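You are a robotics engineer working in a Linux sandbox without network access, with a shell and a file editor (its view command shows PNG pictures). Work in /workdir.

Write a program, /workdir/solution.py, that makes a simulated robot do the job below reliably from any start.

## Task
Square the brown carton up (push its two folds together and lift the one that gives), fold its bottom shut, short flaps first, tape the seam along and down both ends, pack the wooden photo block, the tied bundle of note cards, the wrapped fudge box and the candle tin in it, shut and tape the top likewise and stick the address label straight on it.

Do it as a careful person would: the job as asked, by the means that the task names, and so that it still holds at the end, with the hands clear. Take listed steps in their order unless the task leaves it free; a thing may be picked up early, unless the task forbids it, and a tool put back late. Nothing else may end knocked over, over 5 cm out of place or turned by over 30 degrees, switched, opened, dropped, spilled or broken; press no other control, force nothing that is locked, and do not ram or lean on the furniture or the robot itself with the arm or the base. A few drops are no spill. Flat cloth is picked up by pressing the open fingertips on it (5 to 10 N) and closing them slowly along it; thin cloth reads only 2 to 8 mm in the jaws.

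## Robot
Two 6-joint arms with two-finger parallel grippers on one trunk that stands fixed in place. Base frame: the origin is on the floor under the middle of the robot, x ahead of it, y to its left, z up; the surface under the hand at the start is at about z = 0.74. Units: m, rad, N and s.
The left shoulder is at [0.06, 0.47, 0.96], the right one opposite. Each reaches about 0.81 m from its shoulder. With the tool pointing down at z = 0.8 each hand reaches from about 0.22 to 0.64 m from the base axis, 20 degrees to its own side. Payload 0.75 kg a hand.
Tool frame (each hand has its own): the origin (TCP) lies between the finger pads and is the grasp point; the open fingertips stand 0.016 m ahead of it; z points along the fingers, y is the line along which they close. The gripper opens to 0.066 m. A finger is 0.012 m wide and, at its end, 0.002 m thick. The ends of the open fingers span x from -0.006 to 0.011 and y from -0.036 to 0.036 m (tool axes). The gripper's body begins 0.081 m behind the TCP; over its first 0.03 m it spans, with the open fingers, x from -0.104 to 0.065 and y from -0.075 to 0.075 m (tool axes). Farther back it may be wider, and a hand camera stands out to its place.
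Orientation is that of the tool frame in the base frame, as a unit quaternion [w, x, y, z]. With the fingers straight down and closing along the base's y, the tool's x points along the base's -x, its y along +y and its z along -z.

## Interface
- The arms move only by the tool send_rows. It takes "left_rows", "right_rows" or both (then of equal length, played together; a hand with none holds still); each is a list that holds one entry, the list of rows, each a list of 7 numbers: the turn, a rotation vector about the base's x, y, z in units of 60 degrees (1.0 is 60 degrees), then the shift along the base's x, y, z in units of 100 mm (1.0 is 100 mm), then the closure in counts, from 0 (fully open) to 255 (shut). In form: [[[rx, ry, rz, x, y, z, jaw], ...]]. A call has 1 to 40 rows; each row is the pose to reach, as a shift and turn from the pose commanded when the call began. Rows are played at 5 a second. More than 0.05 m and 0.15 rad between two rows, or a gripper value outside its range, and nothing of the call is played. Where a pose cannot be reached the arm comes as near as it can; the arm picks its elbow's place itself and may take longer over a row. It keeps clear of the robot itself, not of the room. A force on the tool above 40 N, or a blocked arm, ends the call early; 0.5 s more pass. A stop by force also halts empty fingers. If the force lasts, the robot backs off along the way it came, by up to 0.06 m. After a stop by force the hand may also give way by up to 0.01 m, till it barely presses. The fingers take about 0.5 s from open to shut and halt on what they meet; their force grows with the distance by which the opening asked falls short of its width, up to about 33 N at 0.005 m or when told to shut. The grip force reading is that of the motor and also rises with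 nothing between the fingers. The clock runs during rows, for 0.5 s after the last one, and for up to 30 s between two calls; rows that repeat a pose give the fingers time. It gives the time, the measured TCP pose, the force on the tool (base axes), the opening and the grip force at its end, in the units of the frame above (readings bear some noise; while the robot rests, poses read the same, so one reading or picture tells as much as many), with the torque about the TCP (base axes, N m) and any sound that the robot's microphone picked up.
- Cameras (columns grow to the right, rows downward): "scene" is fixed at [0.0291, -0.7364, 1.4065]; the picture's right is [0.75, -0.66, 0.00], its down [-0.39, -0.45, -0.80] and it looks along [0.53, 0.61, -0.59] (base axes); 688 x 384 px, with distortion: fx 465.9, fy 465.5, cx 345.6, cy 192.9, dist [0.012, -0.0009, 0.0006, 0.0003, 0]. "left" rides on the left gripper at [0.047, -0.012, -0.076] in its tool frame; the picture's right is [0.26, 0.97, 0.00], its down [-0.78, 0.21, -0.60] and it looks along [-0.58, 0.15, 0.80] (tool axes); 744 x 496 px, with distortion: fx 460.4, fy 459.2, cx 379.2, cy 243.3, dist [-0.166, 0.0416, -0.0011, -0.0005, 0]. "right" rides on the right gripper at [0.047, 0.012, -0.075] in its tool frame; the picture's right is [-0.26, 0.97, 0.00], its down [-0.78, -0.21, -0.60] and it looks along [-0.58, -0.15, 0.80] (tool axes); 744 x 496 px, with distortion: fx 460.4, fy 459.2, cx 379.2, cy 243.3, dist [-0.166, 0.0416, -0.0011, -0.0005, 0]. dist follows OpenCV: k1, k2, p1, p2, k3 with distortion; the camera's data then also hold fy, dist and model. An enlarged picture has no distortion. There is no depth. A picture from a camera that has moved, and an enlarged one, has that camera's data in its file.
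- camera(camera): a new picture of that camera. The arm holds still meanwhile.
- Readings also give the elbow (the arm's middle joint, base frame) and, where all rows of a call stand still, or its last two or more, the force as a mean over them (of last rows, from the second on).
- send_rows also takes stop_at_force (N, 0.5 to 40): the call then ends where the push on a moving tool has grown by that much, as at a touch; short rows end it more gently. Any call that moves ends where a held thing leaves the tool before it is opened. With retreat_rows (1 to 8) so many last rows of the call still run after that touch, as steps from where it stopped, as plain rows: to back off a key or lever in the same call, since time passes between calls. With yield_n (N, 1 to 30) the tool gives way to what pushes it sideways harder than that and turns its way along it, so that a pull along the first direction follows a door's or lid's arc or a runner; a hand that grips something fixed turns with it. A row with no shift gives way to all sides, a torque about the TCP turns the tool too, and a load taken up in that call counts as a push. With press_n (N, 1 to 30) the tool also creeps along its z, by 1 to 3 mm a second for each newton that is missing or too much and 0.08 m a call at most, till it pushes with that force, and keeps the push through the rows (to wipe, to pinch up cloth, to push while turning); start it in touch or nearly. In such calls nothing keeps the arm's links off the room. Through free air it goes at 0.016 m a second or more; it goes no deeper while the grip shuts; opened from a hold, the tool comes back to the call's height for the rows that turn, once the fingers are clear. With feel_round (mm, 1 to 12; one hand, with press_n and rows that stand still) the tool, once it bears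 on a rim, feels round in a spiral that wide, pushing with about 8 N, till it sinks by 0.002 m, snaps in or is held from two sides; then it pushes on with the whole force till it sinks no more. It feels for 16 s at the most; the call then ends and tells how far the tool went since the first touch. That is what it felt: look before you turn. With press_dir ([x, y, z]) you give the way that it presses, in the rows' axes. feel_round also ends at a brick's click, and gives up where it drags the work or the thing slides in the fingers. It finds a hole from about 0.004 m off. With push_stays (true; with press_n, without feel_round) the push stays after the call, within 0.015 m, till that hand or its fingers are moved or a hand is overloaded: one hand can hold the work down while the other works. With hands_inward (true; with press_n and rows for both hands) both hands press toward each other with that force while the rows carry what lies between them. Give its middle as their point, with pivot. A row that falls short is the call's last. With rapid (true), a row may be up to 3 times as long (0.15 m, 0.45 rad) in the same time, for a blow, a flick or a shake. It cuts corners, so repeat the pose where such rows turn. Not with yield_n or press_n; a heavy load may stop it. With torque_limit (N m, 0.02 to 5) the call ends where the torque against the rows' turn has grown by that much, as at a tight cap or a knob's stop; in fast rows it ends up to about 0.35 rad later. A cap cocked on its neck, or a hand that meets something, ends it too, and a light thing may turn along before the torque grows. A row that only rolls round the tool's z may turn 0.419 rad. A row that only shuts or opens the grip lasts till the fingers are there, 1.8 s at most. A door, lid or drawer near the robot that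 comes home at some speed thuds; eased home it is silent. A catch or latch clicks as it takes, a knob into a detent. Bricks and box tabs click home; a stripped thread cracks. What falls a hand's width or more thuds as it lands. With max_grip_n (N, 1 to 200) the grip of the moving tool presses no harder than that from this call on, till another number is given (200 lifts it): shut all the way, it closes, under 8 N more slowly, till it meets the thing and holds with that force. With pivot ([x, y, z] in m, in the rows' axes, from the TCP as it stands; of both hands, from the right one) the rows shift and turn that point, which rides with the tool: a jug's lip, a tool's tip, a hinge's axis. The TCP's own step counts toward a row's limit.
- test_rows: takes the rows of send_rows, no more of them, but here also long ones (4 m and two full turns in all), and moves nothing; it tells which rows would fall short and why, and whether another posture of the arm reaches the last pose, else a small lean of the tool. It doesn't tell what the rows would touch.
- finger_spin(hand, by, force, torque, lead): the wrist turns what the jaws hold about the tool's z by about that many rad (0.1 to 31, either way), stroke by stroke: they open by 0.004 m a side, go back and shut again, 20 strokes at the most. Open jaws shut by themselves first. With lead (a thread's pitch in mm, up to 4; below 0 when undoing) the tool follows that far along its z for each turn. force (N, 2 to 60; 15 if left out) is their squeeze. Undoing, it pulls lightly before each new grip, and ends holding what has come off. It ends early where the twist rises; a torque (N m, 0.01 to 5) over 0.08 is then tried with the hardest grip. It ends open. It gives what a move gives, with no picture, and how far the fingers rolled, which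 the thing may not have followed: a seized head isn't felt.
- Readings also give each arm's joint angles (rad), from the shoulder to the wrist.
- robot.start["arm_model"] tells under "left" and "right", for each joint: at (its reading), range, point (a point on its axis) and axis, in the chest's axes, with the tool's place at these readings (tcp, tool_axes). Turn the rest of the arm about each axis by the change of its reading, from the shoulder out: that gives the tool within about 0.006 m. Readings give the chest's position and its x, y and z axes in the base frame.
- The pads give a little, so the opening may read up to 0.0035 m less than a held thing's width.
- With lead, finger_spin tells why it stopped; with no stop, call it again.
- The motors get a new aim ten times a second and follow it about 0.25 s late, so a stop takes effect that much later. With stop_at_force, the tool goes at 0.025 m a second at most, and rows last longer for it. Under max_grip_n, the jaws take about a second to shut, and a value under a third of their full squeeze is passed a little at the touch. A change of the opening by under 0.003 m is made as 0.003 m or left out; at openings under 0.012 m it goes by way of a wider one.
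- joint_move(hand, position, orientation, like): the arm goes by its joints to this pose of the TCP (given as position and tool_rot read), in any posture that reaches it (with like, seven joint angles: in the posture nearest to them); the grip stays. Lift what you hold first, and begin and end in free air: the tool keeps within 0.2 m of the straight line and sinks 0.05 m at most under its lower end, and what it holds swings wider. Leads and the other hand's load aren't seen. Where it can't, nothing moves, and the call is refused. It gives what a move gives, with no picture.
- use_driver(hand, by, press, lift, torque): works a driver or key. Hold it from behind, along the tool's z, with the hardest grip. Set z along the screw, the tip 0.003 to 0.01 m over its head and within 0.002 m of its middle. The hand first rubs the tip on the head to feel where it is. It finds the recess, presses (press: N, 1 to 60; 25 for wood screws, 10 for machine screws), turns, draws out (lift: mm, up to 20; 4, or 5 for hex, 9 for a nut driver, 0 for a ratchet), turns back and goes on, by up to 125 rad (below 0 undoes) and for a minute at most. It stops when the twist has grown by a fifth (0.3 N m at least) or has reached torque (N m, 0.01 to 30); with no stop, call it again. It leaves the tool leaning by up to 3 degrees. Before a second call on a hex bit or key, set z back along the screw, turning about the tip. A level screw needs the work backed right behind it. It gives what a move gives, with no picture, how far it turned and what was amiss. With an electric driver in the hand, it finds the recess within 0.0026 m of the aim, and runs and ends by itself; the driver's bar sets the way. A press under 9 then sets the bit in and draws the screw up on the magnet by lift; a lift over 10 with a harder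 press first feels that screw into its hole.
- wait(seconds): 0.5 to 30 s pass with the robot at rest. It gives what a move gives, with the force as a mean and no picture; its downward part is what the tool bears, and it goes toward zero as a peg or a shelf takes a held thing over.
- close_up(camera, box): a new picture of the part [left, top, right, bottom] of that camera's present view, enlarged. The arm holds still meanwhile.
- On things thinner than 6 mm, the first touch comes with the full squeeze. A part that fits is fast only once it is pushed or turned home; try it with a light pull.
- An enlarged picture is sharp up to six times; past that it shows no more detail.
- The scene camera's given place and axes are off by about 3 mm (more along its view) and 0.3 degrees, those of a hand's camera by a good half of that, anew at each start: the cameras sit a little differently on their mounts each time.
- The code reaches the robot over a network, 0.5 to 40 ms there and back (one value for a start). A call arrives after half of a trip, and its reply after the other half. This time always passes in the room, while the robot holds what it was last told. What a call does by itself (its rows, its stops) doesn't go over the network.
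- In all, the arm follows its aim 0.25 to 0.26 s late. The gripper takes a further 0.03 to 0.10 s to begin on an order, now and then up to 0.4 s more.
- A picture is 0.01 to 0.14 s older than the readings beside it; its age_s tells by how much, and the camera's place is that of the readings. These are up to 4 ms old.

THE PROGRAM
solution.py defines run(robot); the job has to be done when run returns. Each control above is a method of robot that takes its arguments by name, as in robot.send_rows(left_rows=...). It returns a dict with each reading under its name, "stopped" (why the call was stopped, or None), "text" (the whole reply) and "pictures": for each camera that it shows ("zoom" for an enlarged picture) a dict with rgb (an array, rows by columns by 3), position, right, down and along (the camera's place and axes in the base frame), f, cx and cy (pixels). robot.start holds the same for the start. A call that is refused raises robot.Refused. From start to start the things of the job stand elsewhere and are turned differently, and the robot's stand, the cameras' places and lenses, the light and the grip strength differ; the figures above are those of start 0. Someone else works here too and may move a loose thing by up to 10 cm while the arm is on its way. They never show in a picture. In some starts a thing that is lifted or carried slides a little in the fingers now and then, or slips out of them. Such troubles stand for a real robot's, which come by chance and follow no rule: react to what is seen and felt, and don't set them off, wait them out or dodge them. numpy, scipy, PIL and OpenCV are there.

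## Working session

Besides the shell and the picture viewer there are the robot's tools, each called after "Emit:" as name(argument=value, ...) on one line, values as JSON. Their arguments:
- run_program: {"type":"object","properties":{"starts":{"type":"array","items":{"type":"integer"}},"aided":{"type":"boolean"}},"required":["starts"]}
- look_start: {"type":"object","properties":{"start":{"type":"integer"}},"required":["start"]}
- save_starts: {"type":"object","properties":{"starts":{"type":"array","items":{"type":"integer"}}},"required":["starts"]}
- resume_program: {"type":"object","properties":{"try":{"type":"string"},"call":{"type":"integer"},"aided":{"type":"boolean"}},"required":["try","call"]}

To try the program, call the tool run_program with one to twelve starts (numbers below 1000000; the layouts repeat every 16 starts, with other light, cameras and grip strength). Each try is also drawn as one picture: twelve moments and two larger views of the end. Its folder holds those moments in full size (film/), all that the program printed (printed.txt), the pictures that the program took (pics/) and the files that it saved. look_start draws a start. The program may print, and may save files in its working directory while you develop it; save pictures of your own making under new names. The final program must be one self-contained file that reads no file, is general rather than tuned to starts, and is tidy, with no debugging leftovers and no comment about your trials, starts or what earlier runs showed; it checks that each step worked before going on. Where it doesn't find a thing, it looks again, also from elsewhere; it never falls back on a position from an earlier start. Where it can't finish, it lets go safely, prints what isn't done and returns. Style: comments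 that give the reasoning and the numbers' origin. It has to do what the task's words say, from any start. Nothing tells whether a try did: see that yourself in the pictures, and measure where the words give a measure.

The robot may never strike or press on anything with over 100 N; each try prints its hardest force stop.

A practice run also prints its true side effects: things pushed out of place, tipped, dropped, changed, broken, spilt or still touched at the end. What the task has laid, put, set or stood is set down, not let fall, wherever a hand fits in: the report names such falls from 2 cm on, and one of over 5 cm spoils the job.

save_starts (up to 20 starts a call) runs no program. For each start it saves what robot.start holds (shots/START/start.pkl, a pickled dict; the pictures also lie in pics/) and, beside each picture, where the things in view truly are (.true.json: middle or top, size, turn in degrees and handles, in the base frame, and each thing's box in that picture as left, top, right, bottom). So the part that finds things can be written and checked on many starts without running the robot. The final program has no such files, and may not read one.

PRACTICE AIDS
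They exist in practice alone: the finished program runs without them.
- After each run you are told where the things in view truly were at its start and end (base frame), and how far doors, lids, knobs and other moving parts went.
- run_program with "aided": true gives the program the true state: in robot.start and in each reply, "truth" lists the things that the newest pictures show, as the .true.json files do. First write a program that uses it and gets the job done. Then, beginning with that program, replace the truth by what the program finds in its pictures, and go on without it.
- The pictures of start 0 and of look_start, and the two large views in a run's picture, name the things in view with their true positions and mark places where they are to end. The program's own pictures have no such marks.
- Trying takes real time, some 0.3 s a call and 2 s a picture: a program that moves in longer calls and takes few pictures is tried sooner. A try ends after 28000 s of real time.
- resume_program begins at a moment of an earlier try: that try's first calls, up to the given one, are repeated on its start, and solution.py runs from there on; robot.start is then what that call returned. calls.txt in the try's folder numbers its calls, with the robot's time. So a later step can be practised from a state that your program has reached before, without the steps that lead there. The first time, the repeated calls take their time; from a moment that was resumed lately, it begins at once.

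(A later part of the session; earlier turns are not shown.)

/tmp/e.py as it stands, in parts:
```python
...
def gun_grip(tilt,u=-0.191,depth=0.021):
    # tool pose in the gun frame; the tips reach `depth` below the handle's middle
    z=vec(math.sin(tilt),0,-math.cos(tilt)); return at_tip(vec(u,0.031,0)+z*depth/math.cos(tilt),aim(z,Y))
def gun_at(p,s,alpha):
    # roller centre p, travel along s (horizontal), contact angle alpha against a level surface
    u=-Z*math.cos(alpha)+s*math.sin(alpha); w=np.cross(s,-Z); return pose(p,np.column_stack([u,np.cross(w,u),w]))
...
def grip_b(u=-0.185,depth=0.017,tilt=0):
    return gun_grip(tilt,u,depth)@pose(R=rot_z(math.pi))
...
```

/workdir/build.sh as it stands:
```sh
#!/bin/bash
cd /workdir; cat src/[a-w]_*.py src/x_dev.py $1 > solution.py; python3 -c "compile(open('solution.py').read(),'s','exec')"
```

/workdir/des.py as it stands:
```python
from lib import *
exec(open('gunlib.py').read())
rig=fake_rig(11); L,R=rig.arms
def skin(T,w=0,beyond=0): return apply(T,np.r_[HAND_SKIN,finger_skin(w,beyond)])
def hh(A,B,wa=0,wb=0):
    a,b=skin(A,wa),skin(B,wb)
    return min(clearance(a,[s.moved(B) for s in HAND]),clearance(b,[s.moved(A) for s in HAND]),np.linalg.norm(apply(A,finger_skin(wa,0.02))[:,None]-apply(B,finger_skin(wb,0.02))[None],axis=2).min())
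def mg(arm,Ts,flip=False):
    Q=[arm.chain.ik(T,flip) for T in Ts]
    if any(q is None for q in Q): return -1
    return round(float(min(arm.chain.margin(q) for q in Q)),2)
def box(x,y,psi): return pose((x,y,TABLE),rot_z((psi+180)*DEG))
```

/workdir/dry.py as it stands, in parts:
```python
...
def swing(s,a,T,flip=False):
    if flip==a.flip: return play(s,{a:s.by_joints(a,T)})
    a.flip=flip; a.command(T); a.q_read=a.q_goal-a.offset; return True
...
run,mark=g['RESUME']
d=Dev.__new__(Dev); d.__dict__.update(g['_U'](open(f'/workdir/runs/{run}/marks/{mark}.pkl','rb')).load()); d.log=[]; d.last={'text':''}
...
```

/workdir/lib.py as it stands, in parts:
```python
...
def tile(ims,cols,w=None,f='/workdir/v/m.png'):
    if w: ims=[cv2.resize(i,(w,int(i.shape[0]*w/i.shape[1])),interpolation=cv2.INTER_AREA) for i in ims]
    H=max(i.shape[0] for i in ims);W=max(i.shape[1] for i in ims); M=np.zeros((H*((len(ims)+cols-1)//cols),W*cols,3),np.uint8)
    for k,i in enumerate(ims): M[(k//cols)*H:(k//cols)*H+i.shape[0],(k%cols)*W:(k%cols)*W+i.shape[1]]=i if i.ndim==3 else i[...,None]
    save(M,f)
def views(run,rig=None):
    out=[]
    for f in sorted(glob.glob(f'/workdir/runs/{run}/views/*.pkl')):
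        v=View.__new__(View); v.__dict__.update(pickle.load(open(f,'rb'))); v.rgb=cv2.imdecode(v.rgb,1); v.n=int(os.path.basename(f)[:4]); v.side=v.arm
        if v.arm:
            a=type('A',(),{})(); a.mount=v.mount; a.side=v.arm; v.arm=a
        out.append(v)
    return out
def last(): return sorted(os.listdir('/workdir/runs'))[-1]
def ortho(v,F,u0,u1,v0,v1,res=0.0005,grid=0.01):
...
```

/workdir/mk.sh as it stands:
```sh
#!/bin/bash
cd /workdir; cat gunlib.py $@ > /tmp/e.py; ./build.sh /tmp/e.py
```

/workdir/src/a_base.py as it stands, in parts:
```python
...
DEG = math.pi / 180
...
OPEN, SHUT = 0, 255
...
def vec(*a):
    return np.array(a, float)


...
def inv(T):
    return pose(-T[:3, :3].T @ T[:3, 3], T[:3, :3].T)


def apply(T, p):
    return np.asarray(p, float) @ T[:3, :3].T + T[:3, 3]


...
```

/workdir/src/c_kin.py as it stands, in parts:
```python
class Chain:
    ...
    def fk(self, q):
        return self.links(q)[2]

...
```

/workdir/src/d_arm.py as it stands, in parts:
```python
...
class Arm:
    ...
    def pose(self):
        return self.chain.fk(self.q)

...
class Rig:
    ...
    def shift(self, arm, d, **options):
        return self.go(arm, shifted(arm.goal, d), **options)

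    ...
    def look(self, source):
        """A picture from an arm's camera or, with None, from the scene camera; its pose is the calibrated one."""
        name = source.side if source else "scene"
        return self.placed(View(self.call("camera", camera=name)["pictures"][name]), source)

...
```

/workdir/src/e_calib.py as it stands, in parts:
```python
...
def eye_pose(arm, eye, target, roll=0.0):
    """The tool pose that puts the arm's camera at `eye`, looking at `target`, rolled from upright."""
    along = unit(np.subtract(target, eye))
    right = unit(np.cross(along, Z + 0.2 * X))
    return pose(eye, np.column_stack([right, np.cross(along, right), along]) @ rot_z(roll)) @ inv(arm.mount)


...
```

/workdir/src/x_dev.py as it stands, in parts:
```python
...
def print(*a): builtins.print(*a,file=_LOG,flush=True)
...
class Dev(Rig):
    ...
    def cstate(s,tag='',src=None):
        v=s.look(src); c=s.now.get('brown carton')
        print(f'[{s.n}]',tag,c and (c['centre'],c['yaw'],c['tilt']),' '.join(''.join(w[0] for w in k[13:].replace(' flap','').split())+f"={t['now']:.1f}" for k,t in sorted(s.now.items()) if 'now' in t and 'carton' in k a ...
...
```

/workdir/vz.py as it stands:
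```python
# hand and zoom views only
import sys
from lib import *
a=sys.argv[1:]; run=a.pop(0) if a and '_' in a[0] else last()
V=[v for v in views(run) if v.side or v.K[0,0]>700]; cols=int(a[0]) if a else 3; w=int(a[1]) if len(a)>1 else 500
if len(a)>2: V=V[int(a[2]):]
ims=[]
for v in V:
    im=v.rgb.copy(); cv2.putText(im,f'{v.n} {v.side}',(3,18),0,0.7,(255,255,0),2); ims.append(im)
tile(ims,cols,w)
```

Emit:
resume_program(try="052_start11", call=247, aided=true)

```text
start 11: the program ran to its end; ended at 461 s after 13 calls; force stops 0; side effects: parcel gun is still touched; picture: runs/053_start11/film.png
truly, at the start (base frame, m): brown carton middle [0.48, -0.063, 0.742], turned -69.0 degrees; wooden photo block middle [0.357, 0.183, 0.752], turned -88.0 degrees; brown carton inside top [0.441, -0.078, 0.813], turned -69.0 degrees; tied bundle of note cards middle [0.498, 0.123, 0.75], turned -100.0 degrees; wrapped fudge box middle [0.344, 0.267, 0.757], turned 54.0 degrees; candle tin middle [0.491, 0.306, 0.757], turned -110.0 degrees; address label middle [0.602, 0.214, 0.815], turned -98.0 degrees; brown carton left bottom flap middle [0.395, -0.064, 0.748], turned to 0.0 degrees (shut 90.0, open 0.0); brown carton front bottom flap middle [0.402, -0.093, 0.742], turned to 0.0 degrees (shut 90.0, open 0.0); brown carton left wall middle [0.469, -0.035, 0.748], turned to 2.0 degrees (shut 90.0, open 0.0); label feeder middle [0.628, 0.21, 0.777], turned -98.0 degrees; brown carton back bottom flap middle [0.452, -0.224, 0.751], turned to 0.0 degrees (shut 90.0, open 0.0); brown carton back wall middle [0.53, -0.194, 0.751], turned to 178.0 degrees (shut 90.0, open 0.0); brown carton left top flap middle [0.544, -0.007, 0.748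], turned to 0.0 degrees (shut 90.0, open 0.0); brown carton front top flap middle [0.559, -0.034, 0.742], turned to 0.0 degrees (shut 90.0, open 0.0)
truly, at the end (base frame, m): brown carton middle [0.313, -0.054, 0.859], turned -52.0 degrees; wooden photo block middle [0.357, 0.183, 0.752], turned -88.0 degrees; brown carton inside top [0.369, -0.01, 0.901], turned -52.0 degrees; tied bundle of note cards middle [0.498, 0.123, 0.75], turned -100.0 degrees; wrapped fudge box middle [0.344, 0.267, 0.757], turned 54.0 degrees; candle tin middle [0.491, 0.306, 0.757], turned -110.0 degrees; address label middle [0.602, 0.214, 0.815], turned -98.0 degrees; red tape gun middle [0.268, 0.119, 1.079], turned -58.0 degrees; brown carton left wall middle [0.308, 0.069, 0.859], turned to 87.8 degrees (shut 90.0, open 0.0); brown carton left bottom flap middle [0.329, 0.04, 0.903], turned to 90.0 degrees (shut 90.0, open 0.0); brown carton back wall middle [0.429, 0.031, 0.859], turned to 92.2 degrees (shut 90.0, open 0.0); brown carton back bottom flap middle [0.401, 0.009, 0.907], turned to 90.2 degrees (shut 90.0, open 0.0); brown carton left top flap middle [0.308, 0.069, 0.779], turned to 0.0 degrees (shut 90.0, open 0.0); brown carton back top flap middle [0.429, 0.031, 0.775], turned to 0.2 degrees (shut 90.0, open 0.0); brown carton front bottom flap middle [0.341, -0.032, 0.907], turned to 90.3 degrees (shut 90.0, open 0.0); brown carton right bottom flap middle [0.412, -0.063, 0.903], turned to 90.0 degrees (shut 90.0, open 0.0)
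truly, parts that move: brown carton left bottom flap turns from 90 (shut) to 0 (open) degrees: 0 at the start, 0 to 90 on the way, 90 at the end; brown carton front bottom flap turns from 90 (shut) to 0 (open) degrees: 0 at the start, 0 to 90.3 on the way, 90.3 at the end; brown carton left wall turns from 90 (shut) to 0 (open) degrees: 2 at the start, 2 to 87.9 on the way, 87.8 at the end; brown carton back bottom flap turns from 90 (shut) to 0 (open) degrees: 0 at the start, 0 to 90.3 on the way, 90.2 at the end; brown carton back wall turns from 90 (shut) to 0 (open) degrees: 178 at the start, 92.1 to 178 on the way, 92.2 at the end; brown carton left top flap turns from 90 (shut) to 0 (open) degrees: 0 at the start, 0 to 0 on the way, 0 at the end; brown carton front top flap turns from 90 (shut) to 0 (open) degrees: 0 at the start, 0 to 1.7 on the way, 1 at the end; brown carton right bottom flap turns from 90 (shut) to 0 (open) degrees: 90 at the start, 90 to 90 on the way, 90 at the end
```

```bash
cd /workdir; cat runs/053_start11/out.txt | cut -c1-170 ; python3 vz.py 3 540
```

```text
[-0.5114  1.0682  1.0195 -1.067   2.2177  0.7336]
[-0.4293  0.3601  1.9959 -1.3286  0.9989 -2.5728] [-0.1359  0.1861  0.1899]
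[251] peek roller [-112.2    0.8  116.3] F [ 0.3  0.8 -1.6]
   gun [0.261, 0.129, 0.987] -55.0 89 centre err(uvw) [ 8.2 -0.1 -0.5] handle err [ 8.3  2.1 -3.9] ['red tape gun']
== mark peek call 252
[253] (-0.12, 0.118, -40) roller [-121.2   -0.5  113.1] F [-7.5  5.8 -7.5]
   gun [0.261, 0.126, 0.988] -55.0 89 centre err(uvw) [9.1 0.2 0.1] handle err [ 7.9  2.7 -4. ] ['red tape gun']
[255] (-0.12, 0.118, -30) roller [-121.2   -0.7  112.1] F [-7.7  6.4 -6.2]
   gun [0.276, 0.108, 0.995] -56.0 89 centre err(uvw) [ 7.8  0.1 -0.3] handle err [ 7.7  1.6 -2.8] ['red tape gun']
[257] (-0.16, 0.13, -30) roller [-159.5   -0.1  131.6] F [ 6.3 -4.6 -2.5]
   gun [0.253, 0.137, 1.015] -55.0 89 centre err(uvw) [ 7.5 -0.2 -0.5] handle err [ 7.4  1.9 -3.6] ['red tape gun']
[259] (-0.16, 0.2, -20) roller [-158.9   -0.5  193.3] F [-5.9  5.  -6. ]
   gun [0.268, 0.119, 1.079] -58.0 88 centre err(uvw) [ 7.6 -0.2 -0.5] handle err [ 7.   2.5 -3.1] ['red tape gun']
```

View /workdir/v/m.png

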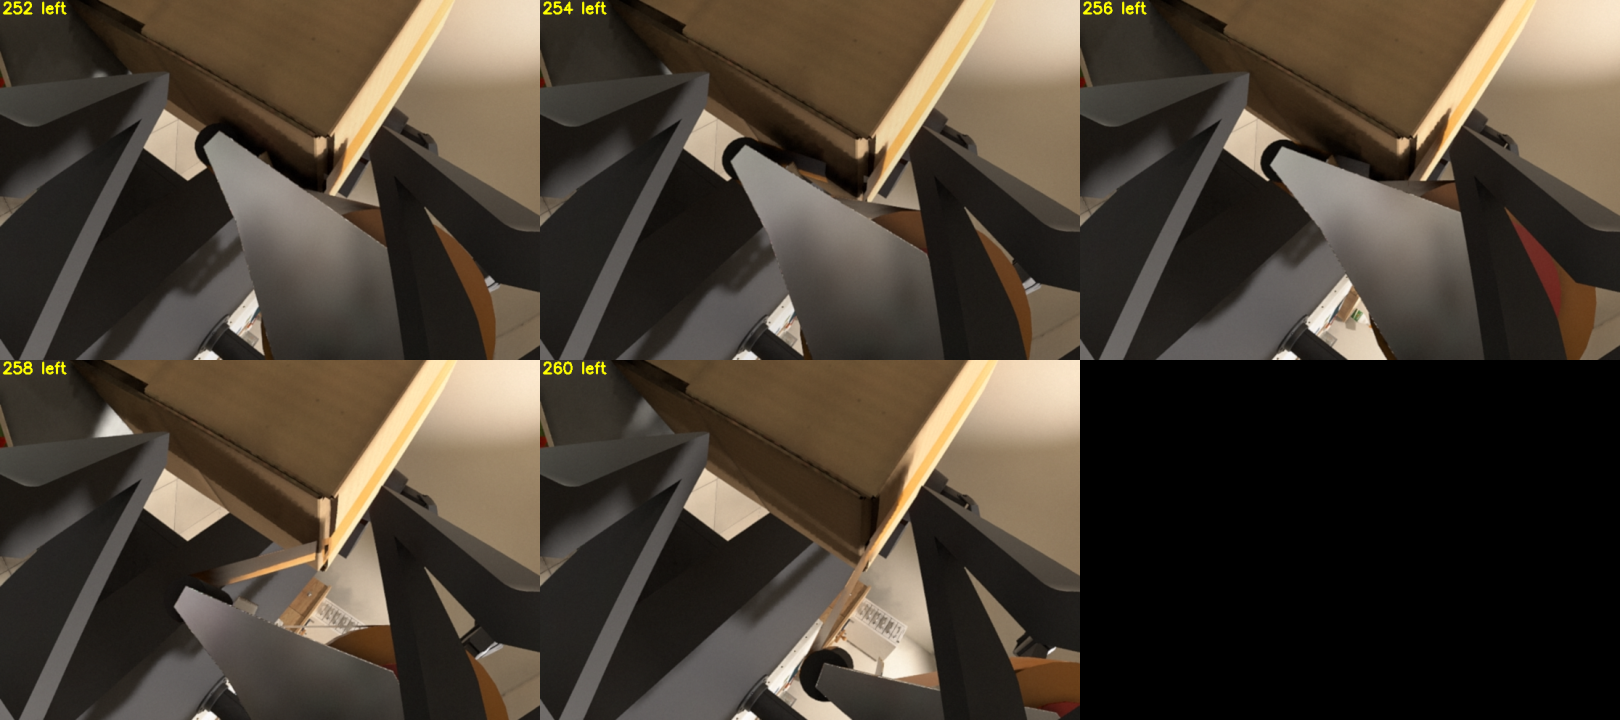

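```bash
cd /workdir; cat > t5.py <<'E'
from des import *
V={v.n:v for v in views('049_start11')}
H=inv(pose((-0.001,0.004,0.0015)))@gun_grip(0,depth=0.017); ims=[]
for n in (250,256,258):
    v=V[n]; G=R.chain.fk(v.hands[1][0])@inv(H)
    im=ortho(v,G@pose((0,0,0.025)),-0.05,0.03,-0.03,0.06,res=0.00018,grid=0.01); ims.append((255*(im/255.)**0.7).astype(np.uint8))
tile(ims,3)
E
python3 t5.py
```

```text
(no output)
```

View /workdir/v/m.png

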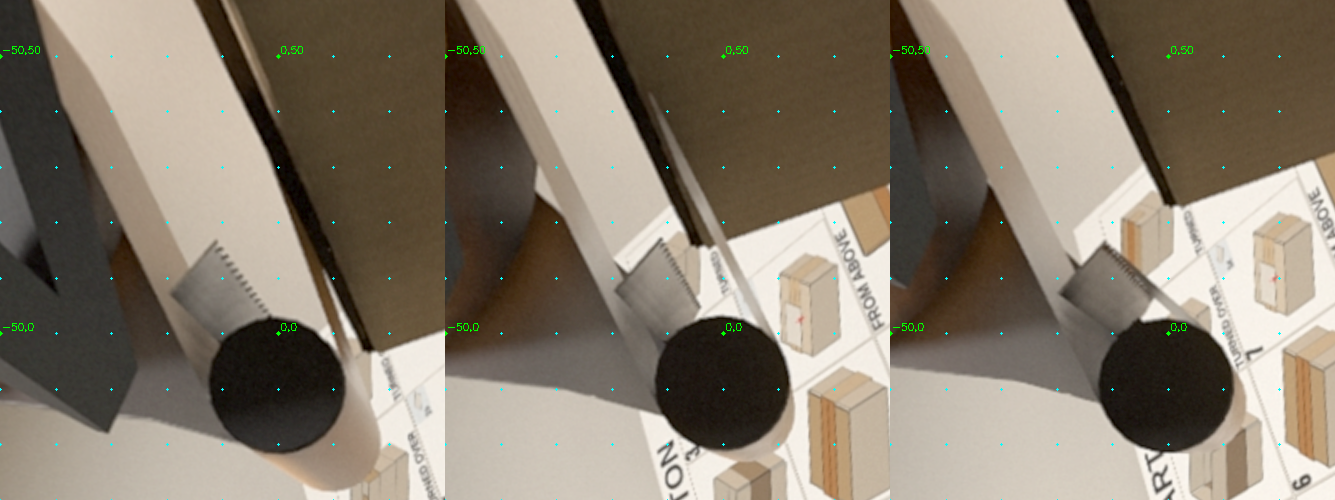

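```bash
cd /workdir; cat > e26.py <<'E'
RESUME=('052_start11','half')
def main(d,L,R):
    B=d.mem['B']; P=lambda *p:apply(B,p); ex,ey=B[:3,0],B[:3,1]; s=-ex; H=inv(pose((0.002,-0.0035,0)))@d.mem['H']; d.mem['H']=H; R.push_at=inv(H)[:3,3]
    def st(tag):
        G=R.pose@inv(H); print(f'[{d.n}]',tag,'roller',np.round(apply(inv(B),G[:3,3])*1e3,1),'F',np.round(R.force@B[:3,:3],1))
    def go(x,z,al,f=(0,0),**kw):
        R.push=-ex*f[0]-Z*f[1]; d.go(R,gun_at(P(x,0,z),s,al*DEG)@H,step=0.008,**kw); st((x,z,al))
    go(-0.10,0.178,-50,(0,3))
    go(-0.122,0.181,-60,(0,0)); go(-0.122,0.163,-60); go(-0.113,0.163,-60,(-3,0));
    go(-0.113,0.14,-60,(-3,0)); go(-0.113,0.118,-60,(-3,0)); d.cstate(); d.mark('down')
    for al in (-52,-46,-40,-34): go(-0.113,0.118,al,(-3,0))
    go(-0.14,0.118,-34); d.mark('off'); go(-0.16,0.21,-10)
    L.push=np.zeros(3); d.shift(L,Z*0.03+ey*0.03); d.shift(L,Z*0.03+ey*0.02-ex*0.08,jaw=OPEN)
    d.swing(L,L.chain.fk(vec(-0.4293,0.3601,1.9959,-1.3286,0.9989,-2.5728))); d.look(L)
    go(-0.05,0.25,0); d.swing(L,eye_pose(L,P(-0.27,0.08,0.2),P(-0.1,0,0.13),30*DEG)); d.look(L); d.cstate(); d.mark('taped')
E
./mk.sh e26.py; python3 dry.py
```

```text
dry ok
```

Emit:
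resume_program(try="052_start11", call=229, aided=true)

```text
start 11: the program ran to its end; ended at 472 s after 21 calls; force stops 0; side effects: parcel gun is still touched; picture: runs/054_start11/film.png
truly, at the start (base frame, m): brown carton middle [0.48, -0.063, 0.742], turned -69.0 degrees; wooden photo block middle [0.357, 0.183, 0.752], turned -88.0 degrees; brown carton inside top [0.441, -0.078, 0.813], turned -69.0 degrees; tied bundle of note cards middle [0.498, 0.123, 0.75], turned -100.0 degrees; wrapped fudge box middle [0.344, 0.267, 0.757], turned 54.0 degrees; candle tin middle [0.491, 0.306, 0.757], turned -110.0 degrees; address label middle [0.602, 0.214, 0.815], turned -98.0 degrees; brown carton left bottom flap middle [0.395, -0.064, 0.748], turned to 0.0 degrees (shut 90.0, open 0.0); brown carton front bottom flap middle [0.402, -0.093, 0.742], turned to 0.0 degrees (shut 90.0, open 0.0); brown carton left wall middle [0.469, -0.035, 0.748], turned to 2.0 degrees (shut 90.0, open 0.0); label feeder middle [0.628, 0.21, 0.777], turned -98.0 degrees; brown carton back bottom flap middle [0.452, -0.224, 0.751], turned to 0.0 degrees (shut 90.0, open 0.0); brown carton back wall middle [0.53, -0.194, 0.751], turned to 178.0 degrees (shut 90.0, open 0.0); brown carton left top flap middle [0.544, -0.007, 0.748], turned to 0.0 degrees (shut 90.0, open 0.0); brown carton front top flap middle [0.559, -0.034, 0.742], turned to 0.0 degrees (shut 90.0, open 0.0)
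truly, at the end (base frame, m): brown carton middle [0.313, -0.053, 0.859], turned -52.0 degrees; brown carton inside top [0.37, -0.009, 0.901], turned -52.0 degrees; tied bundle of note cards middle [0.498, 0.123, 0.75], turned -100.0 degrees; wrapped fudge box middle [0.344, 0.267, 0.757], turned 54.0 degrees; candle tin middle [0.491, 0.306, 0.757], turned -110.0 degrees; address label middle [0.602, 0.214, 0.815], turned -98.0 degrees; red tape gun middle [0.368, -0.013, 1.128], turned -159.0 degrees; brown carton left wall middle [0.308, 0.069, 0.859], turned to 87.8 degrees (shut 90.0, open 0.0); brown carton left bottom flap middle [0.329, 0.041, 0.903], turned to 90.0 degrees (shut 90.0, open 0.0); brown carton left top flap middle [0.308, 0.069, 0.779], turned to 0.0 degrees (shut 90.0, open 0.0); brown carton back bottom flap middle [0.401, 0.01, 0.907], turned to 90.3 degrees (shut 90.0, open 0.0); brown carton front bottom flap middle [0.341, -0.031, 0.907], turned to 90.3 degrees (shut 90.0, open 0.0); brown carton back wall middle [0.429, 0.032, 0.859], turned to 92.2 degrees (shut 90.0, open 0.0); brown carton back top flap middle [0.429, 0.031, 0.775], turned to 0.5 degrees (shut 90.0, open 0.0); brown carton front top flap middle [0.314, -0.053, 0.775], turned to 0.9 degrees (shut 90.0, open 0.0); brown carton right bottom flap middle [0.413, -0.062, 0.903], turned to 90.0 degrees (shut 90.0, open 0.0)
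truly, parts that move: brown carton left bottom flap turns from 90 (shut) to 0 (open) degrees: 0 at the start, 0 to 90 on the way, 90 at the end; brown carton front bottom flap turns from 90 (shut) to 0 (open) degrees: 0 at the start, 0 to 90.3 on the way, 90.3 at the end; brown carton left wall turns from 90 (shut) to 0 (open) degrees: 2 at the start, 2 to 87.9 on the way, 87.8 at the end; brown carton back bottom flap turns from 90 (shut) to 0 (open) degrees: 0 at the start, 0 to 90.3 on the way, 90.3 at the end; brown carton back wall turns from 90 (shut) to 0 (open) degrees: 178 at the start, 92.1 to 178 on the way, 92.2 at the end; brown carton left top flap turns from 90 (shut) to 0 (open) degrees: 0 at the start, 0 to 0 on the way, 0 at the end; brown carton front top flap turns from 90 (shut) to 0 (open) degrees: 0 at the start, 0 to 1.6 on the way, 0.9 at the end; brown carton right bottom flap turns from 90 (shut) to 0 (open) degrees: 90 at the start, 90 to 90 on the way, 90 at the end
```

```bash
cd /workdir; cat runs/054_start11/out.txt | cut -c1-170 ; python3 vz.py 3 640
```

```text
  [230] ! ['heard: rip, rip, rip, rip, rip']
[230] (-0.1, 0.178, -50) roller [-98.6   0.8 177.3] F [ 6.9 -4.9 -1. ]
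[231] (-0.122, 0.181, -60) roller [-121.2   -0.3  182.9] F [ 7.7 -6.1 -3.6]
[232] (-0.122, 0.163, -60) roller [-122.3    0.2  164.8] F [-0.8  1.  -1.5]
  [233] ! ['heard: rip']
[233] (-0.113, 0.163, -60) roller [-115.1   -0.2  160.8] F [-12.9   5.4  -5. ]
[234] (-0.113, 0.14, -60) roller [-114.9    4.5  159.8] F [-6.   0.5  4.2]
[235] (-0.113, 0.118, -60) roller [-115.5    1.1  123.2] F [-4.6  0.9 -0.8]
[236]  ([0.312, -0.054, 0.859], -52.0, 90) bb=90.3 fb=90.3 lb=90.0 lw=87.8 rb=90.0
== mark down call 236
[237] (-0.113, 0.118, -52) roller [-115.1   -0.1  116.7] F [-11.8   5.4  -5.4]
[238] (-0.113, 0.118, -46) roller [-113.8   -0.6  116. ] F [-10.4   4.8  -6.3]
  [239] ! ['heard: snap']
[239] (-0.113, 0.118, -40) roller [-113.4   -0.8  115.3] F [-10.4   5.6  -7.6]
[240] (-0.113, 0.118, -34) roller [-115.    -1.1  116.6] F [-9.4  5.3 -5.9]
[241] (-0.14, 0.118, -34) roller [-139.3    0.   120.1] F [ 6.8 -4.8 -2.5]
== mark off call 241
[242] (-0.16, 0.21, -10) roller [-160.9   -0.8  204.9] F [-6.9  6.7 -3.5]
[247] (-0.05, 0.25, 0) roller [-48.9  -0.  246.6] F [-4.5  6.2 -3.9]
[250]  ([0.313, -0.053, 0.859], -52.0, 90) bb=90.3 fb=90.3 lb=90.0 lw=87.8 rb=90.0
== mark taped call 250
```

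View /workdir/v/m.png

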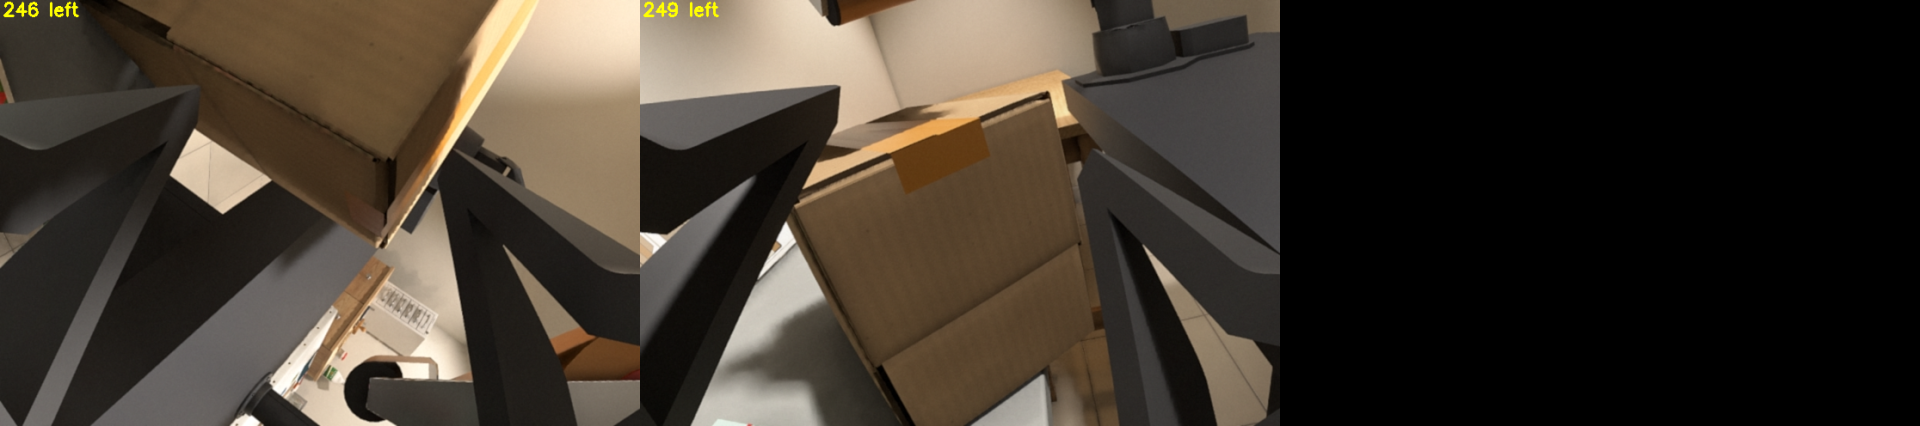

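```bash
cd /workdir; cat > e26.py <<'E'
RESUME=('052_start11','half')
def main(d,L,R):
    B=d.mem['B']; P=lambda *p:apply(B,p); ex,ey=B[:3,0],B[:3,1]; s=-ex; H=inv(pose((0.002,-0.0035,0)))@d.mem['H']; d.mem['H']=H; R.push_at=inv(H)[:3,3]; y=0.005
    def st(tag):
        G=R.pose@inv(H); print(f'[{d.n}]',tag,'roller',np.round(apply(inv(B),G[:3,3])*1e3,1),'F',np.round(R.force@B[:3,:3],1),'al',round(math.degrees(math.asin(G[:3,0]@s)),1))
    def go(x,z,al,f=(0,0),**kw):
        R.push=-ex*f[0]-Z*f[1]; d.go(R,gun_at(P(x,y,z),s,al*DEG)@H,step=0.008,**kw); st((x,z,al))
    for al,f,y in ((-55,(-5,2),0.005),(-66,(-3,2),-0.046)):
        if y<0: go(-0.14,0.21,-20); go(-0.03,0.2,-20); go(-0.03,0.178,-20,(0,3))
        go(-0.10,0.178,al,(0,3))
        go(-0.122,0.181,al,(0,0)); go(-0.122,0.163,al); go(-0.113,0.163,al,(f[0],0));
        for z in (0.15,0.138,0.126,0.114,0.104): go(-0.113,z,al,f)
        for a in (-50,-46,-42,-38): go(-0.113,0.104,a,(f[0],0))
        go(-0.14,0.104,-38)
    go(-0.16,0.21,-10)
    L.push=np.zeros(3); d.shift(L,Z*0.03+ey*0.03); d.shift(L,Z*0.03+ey*0.02-ex*0.08,jaw=OPEN)
    go(-0.05,0.25,0); d.swing(L,eye_pose(L,P(-0.27,0.08,0.2),P(-0.1,0,0.13),30*DEG)); d.look(L); d.cstate(); d.mark('taped')
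E
./mk.sh e26.py; python3 dry.py
```

```text
dry ok
```

Emit:
resume_program(try="052_start11", call=229, aided=true)

```text
start 11: the program ran to its end; ended at 495 s after 38 calls; force stops 0; side effects: parcel gun is still touched; picture: runs/055_start11/film.png
truly, at the start (base frame, m): brown carton middle [0.48, -0.063, 0.742], turned -69.0 degrees; wooden photo block middle [0.357, 0.183, 0.752], turned -88.0 degrees; brown carton inside top [0.441, -0.078, 0.813], turned -69.0 degrees; tied bundle of note cards middle [0.498, 0.123, 0.75], turned -100.0 degrees; wrapped fudge box middle [0.344, 0.267, 0.757], turned 54.0 degrees; candle tin middle [0.491, 0.306, 0.757], turned -110.0 degrees; address label middle [0.602, 0.214, 0.815], turned -98.0 degrees; brown carton left bottom flap middle [0.395, -0.064, 0.748], turned to 0.0 degrees (shut 90.0, open 0.0); brown carton front bottom flap middle [0.402, -0.093, 0.742], turned to 0.0 degrees (shut 90.0, open 0.0); brown carton left wall middle [0.469, -0.035, 0.748], turned to 2.0 degrees (shut 90.0, open 0.0); label feeder middle [0.628, 0.21, 0.777], turned -98.0 degrees; brown carton back bottom flap middle [0.452, -0.224, 0.751], turned to 0.0 degrees (shut 90.0, open 0.0); brown carton back wall middle [0.53, -0.194, 0.751], turned to 178.0 degrees (shut 90.0, open 0.0); brown carton left top flap middle [0.544, -0.007, 0.748], turned to 0.0 degrees (shut 90.0, open 0.0); brown carton front top flap middle [0.559, -0.034, 0.742], turned to 0.0 degrees (shut 90.0, open 0.0)
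truly, at the end (base frame, m): brown carton middle [0.32, -0.058, 0.859], turned -49.0 degrees; brown carton inside top [0.374, -0.011, 0.901], turned -49.0 degrees; tied bundle of note cards middle [0.498, 0.123, 0.75], turned -100.0 degrees; wrapped fudge box middle [0.344, 0.267, 0.757], turned 54.0 degrees; address label middle [0.602, 0.214, 0.815], turned -98.0 degrees; red tape gun middle [0.33, -0.041, 1.129], turned -152.0 degrees; brown carton left wall middle [0.309, 0.064, 0.859], turned to 87.8 degrees (shut 90.0, open 0.0); brown carton left bottom flap middle [0.331, 0.036, 0.903], turned to 90.0 degrees (shut 90.0, open 0.0); brown carton left top flap middle [0.309, 0.064, 0.779], turned to 0.0 degrees (shut 90.0, open 0.0); brown carton back bottom flap middle [0.405, 0.009, 0.907], turned to 90.3 degrees (shut 90.0, open 0.0); brown carton back wall middle [0.432, 0.033, 0.859], turned to 92.2 degrees (shut 90.0, open 0.0); brown carton front bottom flap middle [0.347, -0.035, 0.907], turned to 90.2 degrees (shut 90.0, open 0.0); brown carton back top flap middle [0.432, 0.033, 0.775], turned to -0.7 degrees (shut 90.0, open 0.0); brown carton right bottom flap middle [0.42, -0.062, 0.903], turned to 90.0 degrees (shut 90.0, open 0.0); brown carton front top flap middle [0.32, -0.058, 0.775], turned to 0.5 degrees (shut 90.0, open 0.0); brown carton right wall middle [0.443, -0.089, 0.859], turned to 87.8 degrees (shut 90.0, open 0.0)
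truly, parts that move: brown carton left bottom flap turns from 90 (shut) to 0 (open) degrees: 0 at the start, 0 to 90.1 on the way, 90 at the end; brown carton front bottom flap turns from 90 (shut) to 0 (open) degrees: 0 at the start, 0 to 90.3 on the way, 90.2 at the end; brown carton left wall turns from 90 (shut) to 0 (open) degrees: 2 at the start, 2 to 87.8 on the way, 87.8 at the end; brown carton back bottom flap turns from 90 (shut) to 0 (open) degrees: 0 at the start, 0 to 90.3 on the way, 90.3 at the end; brown carton back wall turns from 90 (shut) to 0 (open) degrees: 178 at the start, 92.2 to 178 on the way, 92.2 at the end; brown carton left top flap turns from 90 (shut) to 0 (open) degrees: 0 at the start, 0 to 0 on the way, 0 at the end; brown carton front top flap turns from 90 (shut) to 0 (open) degrees: 0 at the start, 0 to 1.7 on the way, 0.5 at the end; brown carton right bottom flap turns from 90 (shut) to 0 (open) degrees: 90 at the start, 90 to 90 on the way, 90 at the end
```

```bash
cd /workdir; cat runs/055_start11/out.txt | cut -c1-170 ; python3 vz.py 1 640
```

```text
  [230] ! ['heard: rip, rip, rip, rip']
[230] (-0.1, 0.178, -55) roller [-99.    5.5 176.7] F [ 6.2 -4.4 -0.7] al -54.2
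[231] (-0.122, 0.181, -55) roller [-122.6    4.9  182.8] F [ 7.3 -5.9 -3.7] al -54.5
[232] (-0.122, 0.163, -55) roller [-122.3    5.9  165.1] F [-0.7  1.1 -1.5] al -54.5
  [233] ! ['heard: rip']
[233] (-0.113, 0.163, -55) roller [-112.7    6.2  163.1] F [-11.9   3.8  -4.2] al -56.1
[234] (-0.113, 0.15, -55) roller [-112.4    8.8  162.9] F [-6.1 -0.2  4.4] al -56.2
[235] (-0.113, 0.138, -55) roller [-113.1   11.1  161.1] F [-9.3  1.2  7.8] al -56.6
[236] (-0.113, 0.126, -55) roller [-115.1   12.3  157.2] F [-10.4   2.3  10.2] al -57.2
  [237] ! ['heard: rip']
[237] (-0.113, 0.114, -55) roller [-111.2    6.   114.5] F [-5.6  0.1 -0.7] al -55.3
[238] (-0.113, 0.104, -55) roller [-111.    6.  105.] F [-5.6  0.8 -1.9] al -55.2
[239] (-0.113, 0.104, -50) roller [-107.5    6.4  102.7] F [-10.5   5.8  -7.3] al -51.7
[240] (-0.113, 0.104, -46) roller [-107.1    7.1  101.8] F [-11.2   4.5  -5.8] al -47.4
[241] (-0.113, 0.104, -42) roller [-107.     8.   104.2] F [-12.1   5.6  -5.7] al -44.1
[242] (-0.113, 0.104, -38) roller [-109.9    5.5  107.3] F [-10.7   6.2  -5.2] al -40.0
[243] (-0.14, 0.104, -38) roller [-138.9    5.3  105. ] F [ 7.1 -4.9 -3.7] al -37.9
  [244] ! ['heard: snap']
[244] (-0.14, 0.21, -20) roller [-139.6  -44.5  206.2] F [-6.1  4.6 -3.7] al -20.3
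[245] (-0.03, 0.2, -20) roller [-31.1 -47.4 196. ] F [-5.8  4.6 -4.9] al -19.9
[246] (-0.03, 0.178, -20) roller [-31.2 -43.6 181.8] F [-1.8 -0.1  4.6] al -19.5
[247] (-0.1, 0.178, -66) roller [-100.7  -46.7  176. ] F [ 6.7 -4.3 -0.1] al -65.1
[248] (-0.122, 0.181, -66) roller [-122.2  -45.7  183. ] F [ 7.3 -4.7 -2.9] al -65.6
[249] (-0.122, 0.163, -66) roller [-123.3  -45.8  163.5] F [-1.3  0.3 -2.9] al -65.1
[250] (-0.113, 0.163, -66) roller [-111.1  -43.8  160.2] F [-11.1   5.5  -6.3] al -66.4
[251] (-0.113, 0.15, -66) roller [-111.5  -42.5  159.3] F [-4.2  1.   2.9] al -66.1
[252] (-0.113, 0.138, -66) roller [-113.5  -41.   155.1] F [-5.6  1.7  6. ] al -66.9
[253] (-0.113, 0.126, -66) roller [-117.1  -41.6  147.3] F [-7.6  0.6  6.5] al -67.3
[254] (-0.113, 0.114, -66) roller [-118.9  -42.2  135.6] F [-6.3 -0.1  7.8] al -67.7
[255] (-0.113, 0.104, -66) roller [-103.2  -41.2  100.7] F [-1.9 -1.2 -2.6] al -65.9
[256] (-0.113, 0.104, -50) roller [-102.2  -44.2  100. ] F [-7.4  4.9 -7. ] al -51.6
[257] (-0.113, 0.104, -46) roller [-102.   -43.7   99. ] F [-7.4  4.3 -6.5] al -47.4
[258] (-0.113, 0.104, -42) roller [-103.7  -43.5  101.8] F [-8.5  4.4 -6.1] al -43.7
[259] (-0.113, 0.104, -38) roller [-107.8  -45.1  103.2] F [-8.3  4.6 -6.5] al -39.5
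[260] (-0.14, 0.104, -38) roller [-138.2  -44.6  106. ] F [ 5.3 -3.9 -2.7] al -37.8
[261] (-0.16, 0.21, -10) roller [-158.9  -45.8  204.9] F [-5.1  3.9 -5.1] al -10.4
[264] (-0.05, 0.25, 0) roller [-51.1 -45.9 247.8] F [-3.8  4.5 -4.1] al -0.0
[267]  ([0.32, -0.058, 0.859], -49.0, 90) bb=90.3 fb=90.2 lb=90.0 lw=87.8 rb=90.0
== mark taped call 267
```

View /workdir/v/m.png

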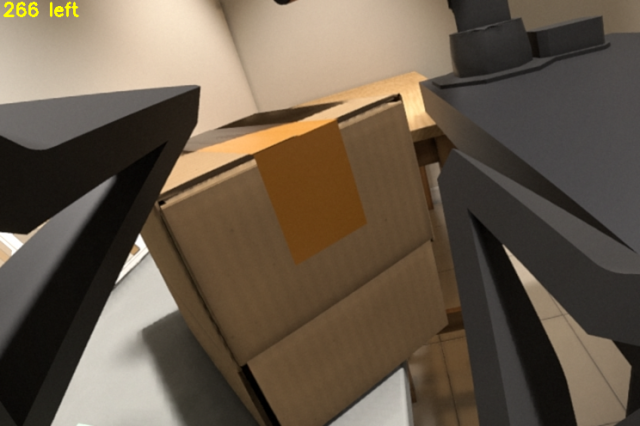

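```bash
cd /workdir; cat > t5.py <<'E'
from des import *
V={v.n:v for v in views('053_start11')}
H=inv(pose((0.001,-0.001,0.005)))@grip_b(); ims=[]
for n in (252,258):
    v=V[n]; G=R.chain.fk(v.hands[1][0])@inv(H)
    im=ortho(v,G@pose((0,0,-0.029)),-0.13,0.03,-0.04,0.13,res=0.0003,grid=0.01); ims.append((255*(im/255.)**0.7).astype(np.uint8))
V={v.n:v for v in views('049_start11')}
H=inv(pose((-0.001,0.004-0.009,0.0015)))@gun_grip(0,depth=0.017)
v=V[262]; G=R.chain.fk(v.hands[1][0])@inv(H); im=ortho(v,G@pose((0,0,0.025)),-0.13,0.03,-0.04,0.13,res=0.0003,grid=0.01); ims.append((255*(im/255.)**0.7).astype(np.uint8))
tile(ims,3)
E
python3 t5.py
```

```text
(no output)
```

View /workdir/v/m.png

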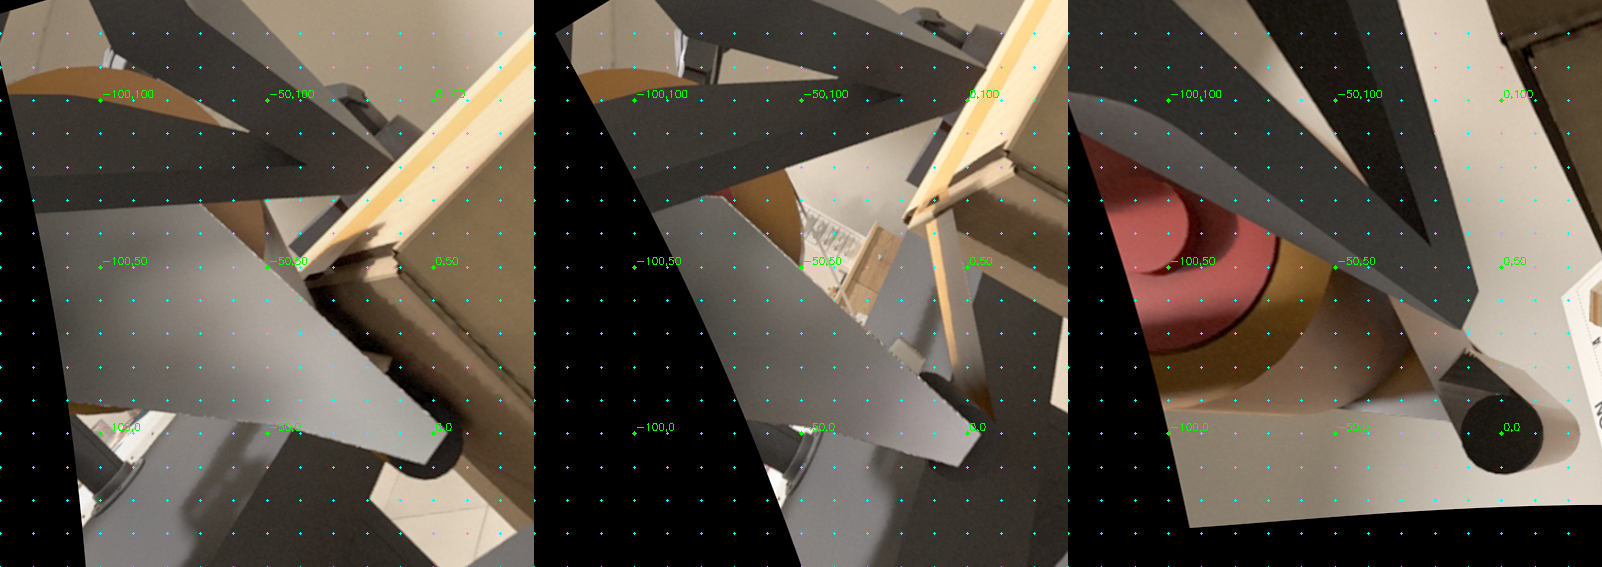

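```bash
cd /workdir; cat > e26.py <<'E'
RESUME=('052_start11','half')
def main(d,L,R):
    B=d.mem['B']; P=lambda *p:apply(B,p); ex,ey=B[:3,0],B[:3,1]; s=-ex; H=inv(pose((0.000,-0.0035,0)))@d.mem['H']; d.mem['H']=H; R.push_at=inv(H)[:3,3]; y=0.0
    def go(x,z,al,f=(0,0),say=True,**kw):
        R.push=-ex*f[0]-Z*f[1]; d.go(R,gun_at(P(x,y,z),s,al*DEG)@H,step=0.008,**kw)
        G=R.pose@inv(H)
        if say: print(f'[{d.n}]',(x,z,al),np.round(apply(inv(B),G[:3,3])*1e3,1),'al',round(math.degrees(math.asin(G[:3,0]@s)),1))
        return 'snap' in d.last['text']
    for k,depth in enumerate((0.068,0.062,0.056)):
        z=0.169-depth; al=-58
        if k: go(-0.15,0.21,-20,say=0); go(-0.03,0.2,-20,say=0); go(-0.03,0.179,-20,(0,3))
        go(-0.10,0.179,al,(0,3))
        go(-0.122,0.181,al,(0,0),0); go(-0.122,0.155,al); go(-0.114,0.155,al,(-2.5,0));
        go(-0.114,0.13,al,(-2.5,1.5)); go(-0.114,z,al,(-2.5,1.5))
        for a in (-46,-42,-38,-34,-30):
            if go(-0.114,z,a,(-2.5,0)): break
        go(-0.14,z,-38,say=0)
    go(-0.16,0.21,-10,say=0)
    L.push=np.zeros(3); d.shift(L,Z*0.03+ey*0.03); d.shift(L,Z*0.03+ey*0.02-ex*0.08,jaw=OPEN)
    go(-0.05,0.25,0,say=0); d.swing(L,eye_pose(L,P(-0.27,0.08,0.2),P(-0.1,0,0.13),30*DEG)); d.look(L); d.cstate(); d.mark('taped')
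E
./mk.sh e26.py; python3 dry.py
```

```text
dry ok
```

Emit:
resume_program(try="052_start11", call=229, aided=true)

```text
start 11: the program ran to its end; ended at 514 s after 43 calls; force stops 0; side effects: parcel gun is still touched; picture: runs/056_start11/film.png
truly, at the start (base frame, m): brown carton middle [0.48, -0.063, 0.742], turned -69.0 degrees; wooden photo block middle [0.357, 0.183, 0.752], turned -88.0 degrees; brown carton inside top [0.441, -0.078, 0.813], turned -69.0 degrees; tied bundle of note cards middle [0.498, 0.123, 0.75], turned -100.0 degrees; wrapped fudge box middle [0.344, 0.267, 0.757], turned 54.0 degrees; candle tin middle [0.491, 0.306, 0.757], turned -110.0 degrees; address label middle [0.602, 0.214, 0.815], turned -98.0 degrees; brown carton left bottom flap middle [0.395, -0.064, 0.748], turned to 0.0 degrees (shut 90.0, open 0.0); brown carton front bottom flap middle [0.402, -0.093, 0.742], turned to 0.0 degrees (shut 90.0, open 0.0); brown carton left wall middle [0.469, -0.035, 0.748], turned to 2.0 degrees (shut 90.0, open 0.0); label feeder middle [0.628, 0.21, 0.777], turned -98.0 degrees; brown carton back bottom flap middle [0.452, -0.224, 0.751], turned to 0.0 degrees (shut 90.0, open 0.0); brown carton back wall middle [0.53, -0.194, 0.751], turned to 178.0 degrees (shut 90.0, open 0.0); brown carton left top flap middle [0.544, -0.007, 0.748], turned to 0.0 degrees (shut 90.0, open 0.0); brown carton front top flap middle [0.559, -0.034, 0.742], turned to 0.0 degrees (shut 90.0, open 0.0)
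truly, at the end (base frame, m): brown carton middle [0.313, -0.054, 0.859], turned -52.0 degrees; brown carton inside top [0.369, -0.01, 0.901], turned -52.0 degrees; tied bundle of note cards middle [0.498, 0.123, 0.75], turned -100.0 degrees; wrapped fudge box middle [0.344, 0.267, 0.757], turned 54.0 degrees; candle tin middle [0.491, 0.306, 0.757], turned -110.0 degrees; address label middle [0.602, 0.214, 0.815], turned -98.0 degrees; red tape gun middle [0.368, -0.011, 1.126], turned -157.0 degrees; brown carton left wall middle [0.308, 0.068, 0.859], turned to 87.7 degrees (shut 90.0, open 0.0); brown carton left bottom flap middle [0.329, 0.039, 0.903], turned to 90.0 degrees (shut 90.0, open 0.0); brown carton left top flap middle [0.308, 0.068, 0.779], turned to 0.0 degrees (shut 90.0, open 0.0); brown carton back bottom flap middle [0.401, 0.008, 0.907], turned to 90.3 degrees (shut 90.0, open 0.0); brown carton back wall middle [0.429, 0.031, 0.859], turned to 92.3 degrees (shut 90.0, open 0.0); brown carton front bottom flap middle [0.341, -0.032, 0.907], turned to 90.1 degrees (shut 90.0, open 0.0); brown carton back top flap middle [0.429, 0.031, 0.775], turned to -0.2 degrees (shut 90.0, open 0.0); brown carton front top flap middle [0.313, -0.054, 0.775], turned to 1.1 degrees (shut 90.0, open 0.0); brown carton right bottom flap middle [0.413, -0.063, 0.903], turned to 90.0 degrees (shut 90.0, open 0.0)
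truly, parts that move: brown carton left bottom flap turns from 90 (shut) to 0 (open) degrees: 0 at the start, 0 to 90 on the way, 90 at the end; brown carton front bottom flap turns from 90 (shut) to 0 (open) degrees: 0 at the start, 0 to 90.3 on the way, 90.1 at the end; brown carton left wall turns from 90 (shut) to 0 (open) degrees: 2 at the start, 2 to 87.8 on the way, 87.7 at the end; brown carton back bottom flap turns from 90 (shut) to 0 (open) degrees: 0 at the start, 0 to 90.3 on the way, 90.3 at the end; brown carton back wall turns from 90 (shut) to 0 (open) degrees: 178 at the start, 92.2 to 178 on the way, 92.3 at the end; brown carton left top flap turns from 90 (shut) to 0 (open) degrees: 0 at the start, 0 to 0 on the way, 0 at the end; brown carton front top flap turns from 90 (shut) to 0 (open) degrees: 0 at the start, 0 to 1.7 on the way, 1.1 at the end; brown carton right bottom flap turns from 90 (shut) to 0 (open) degrees: 90 at the start, 90 to 90 on the way, 90 at the end
```

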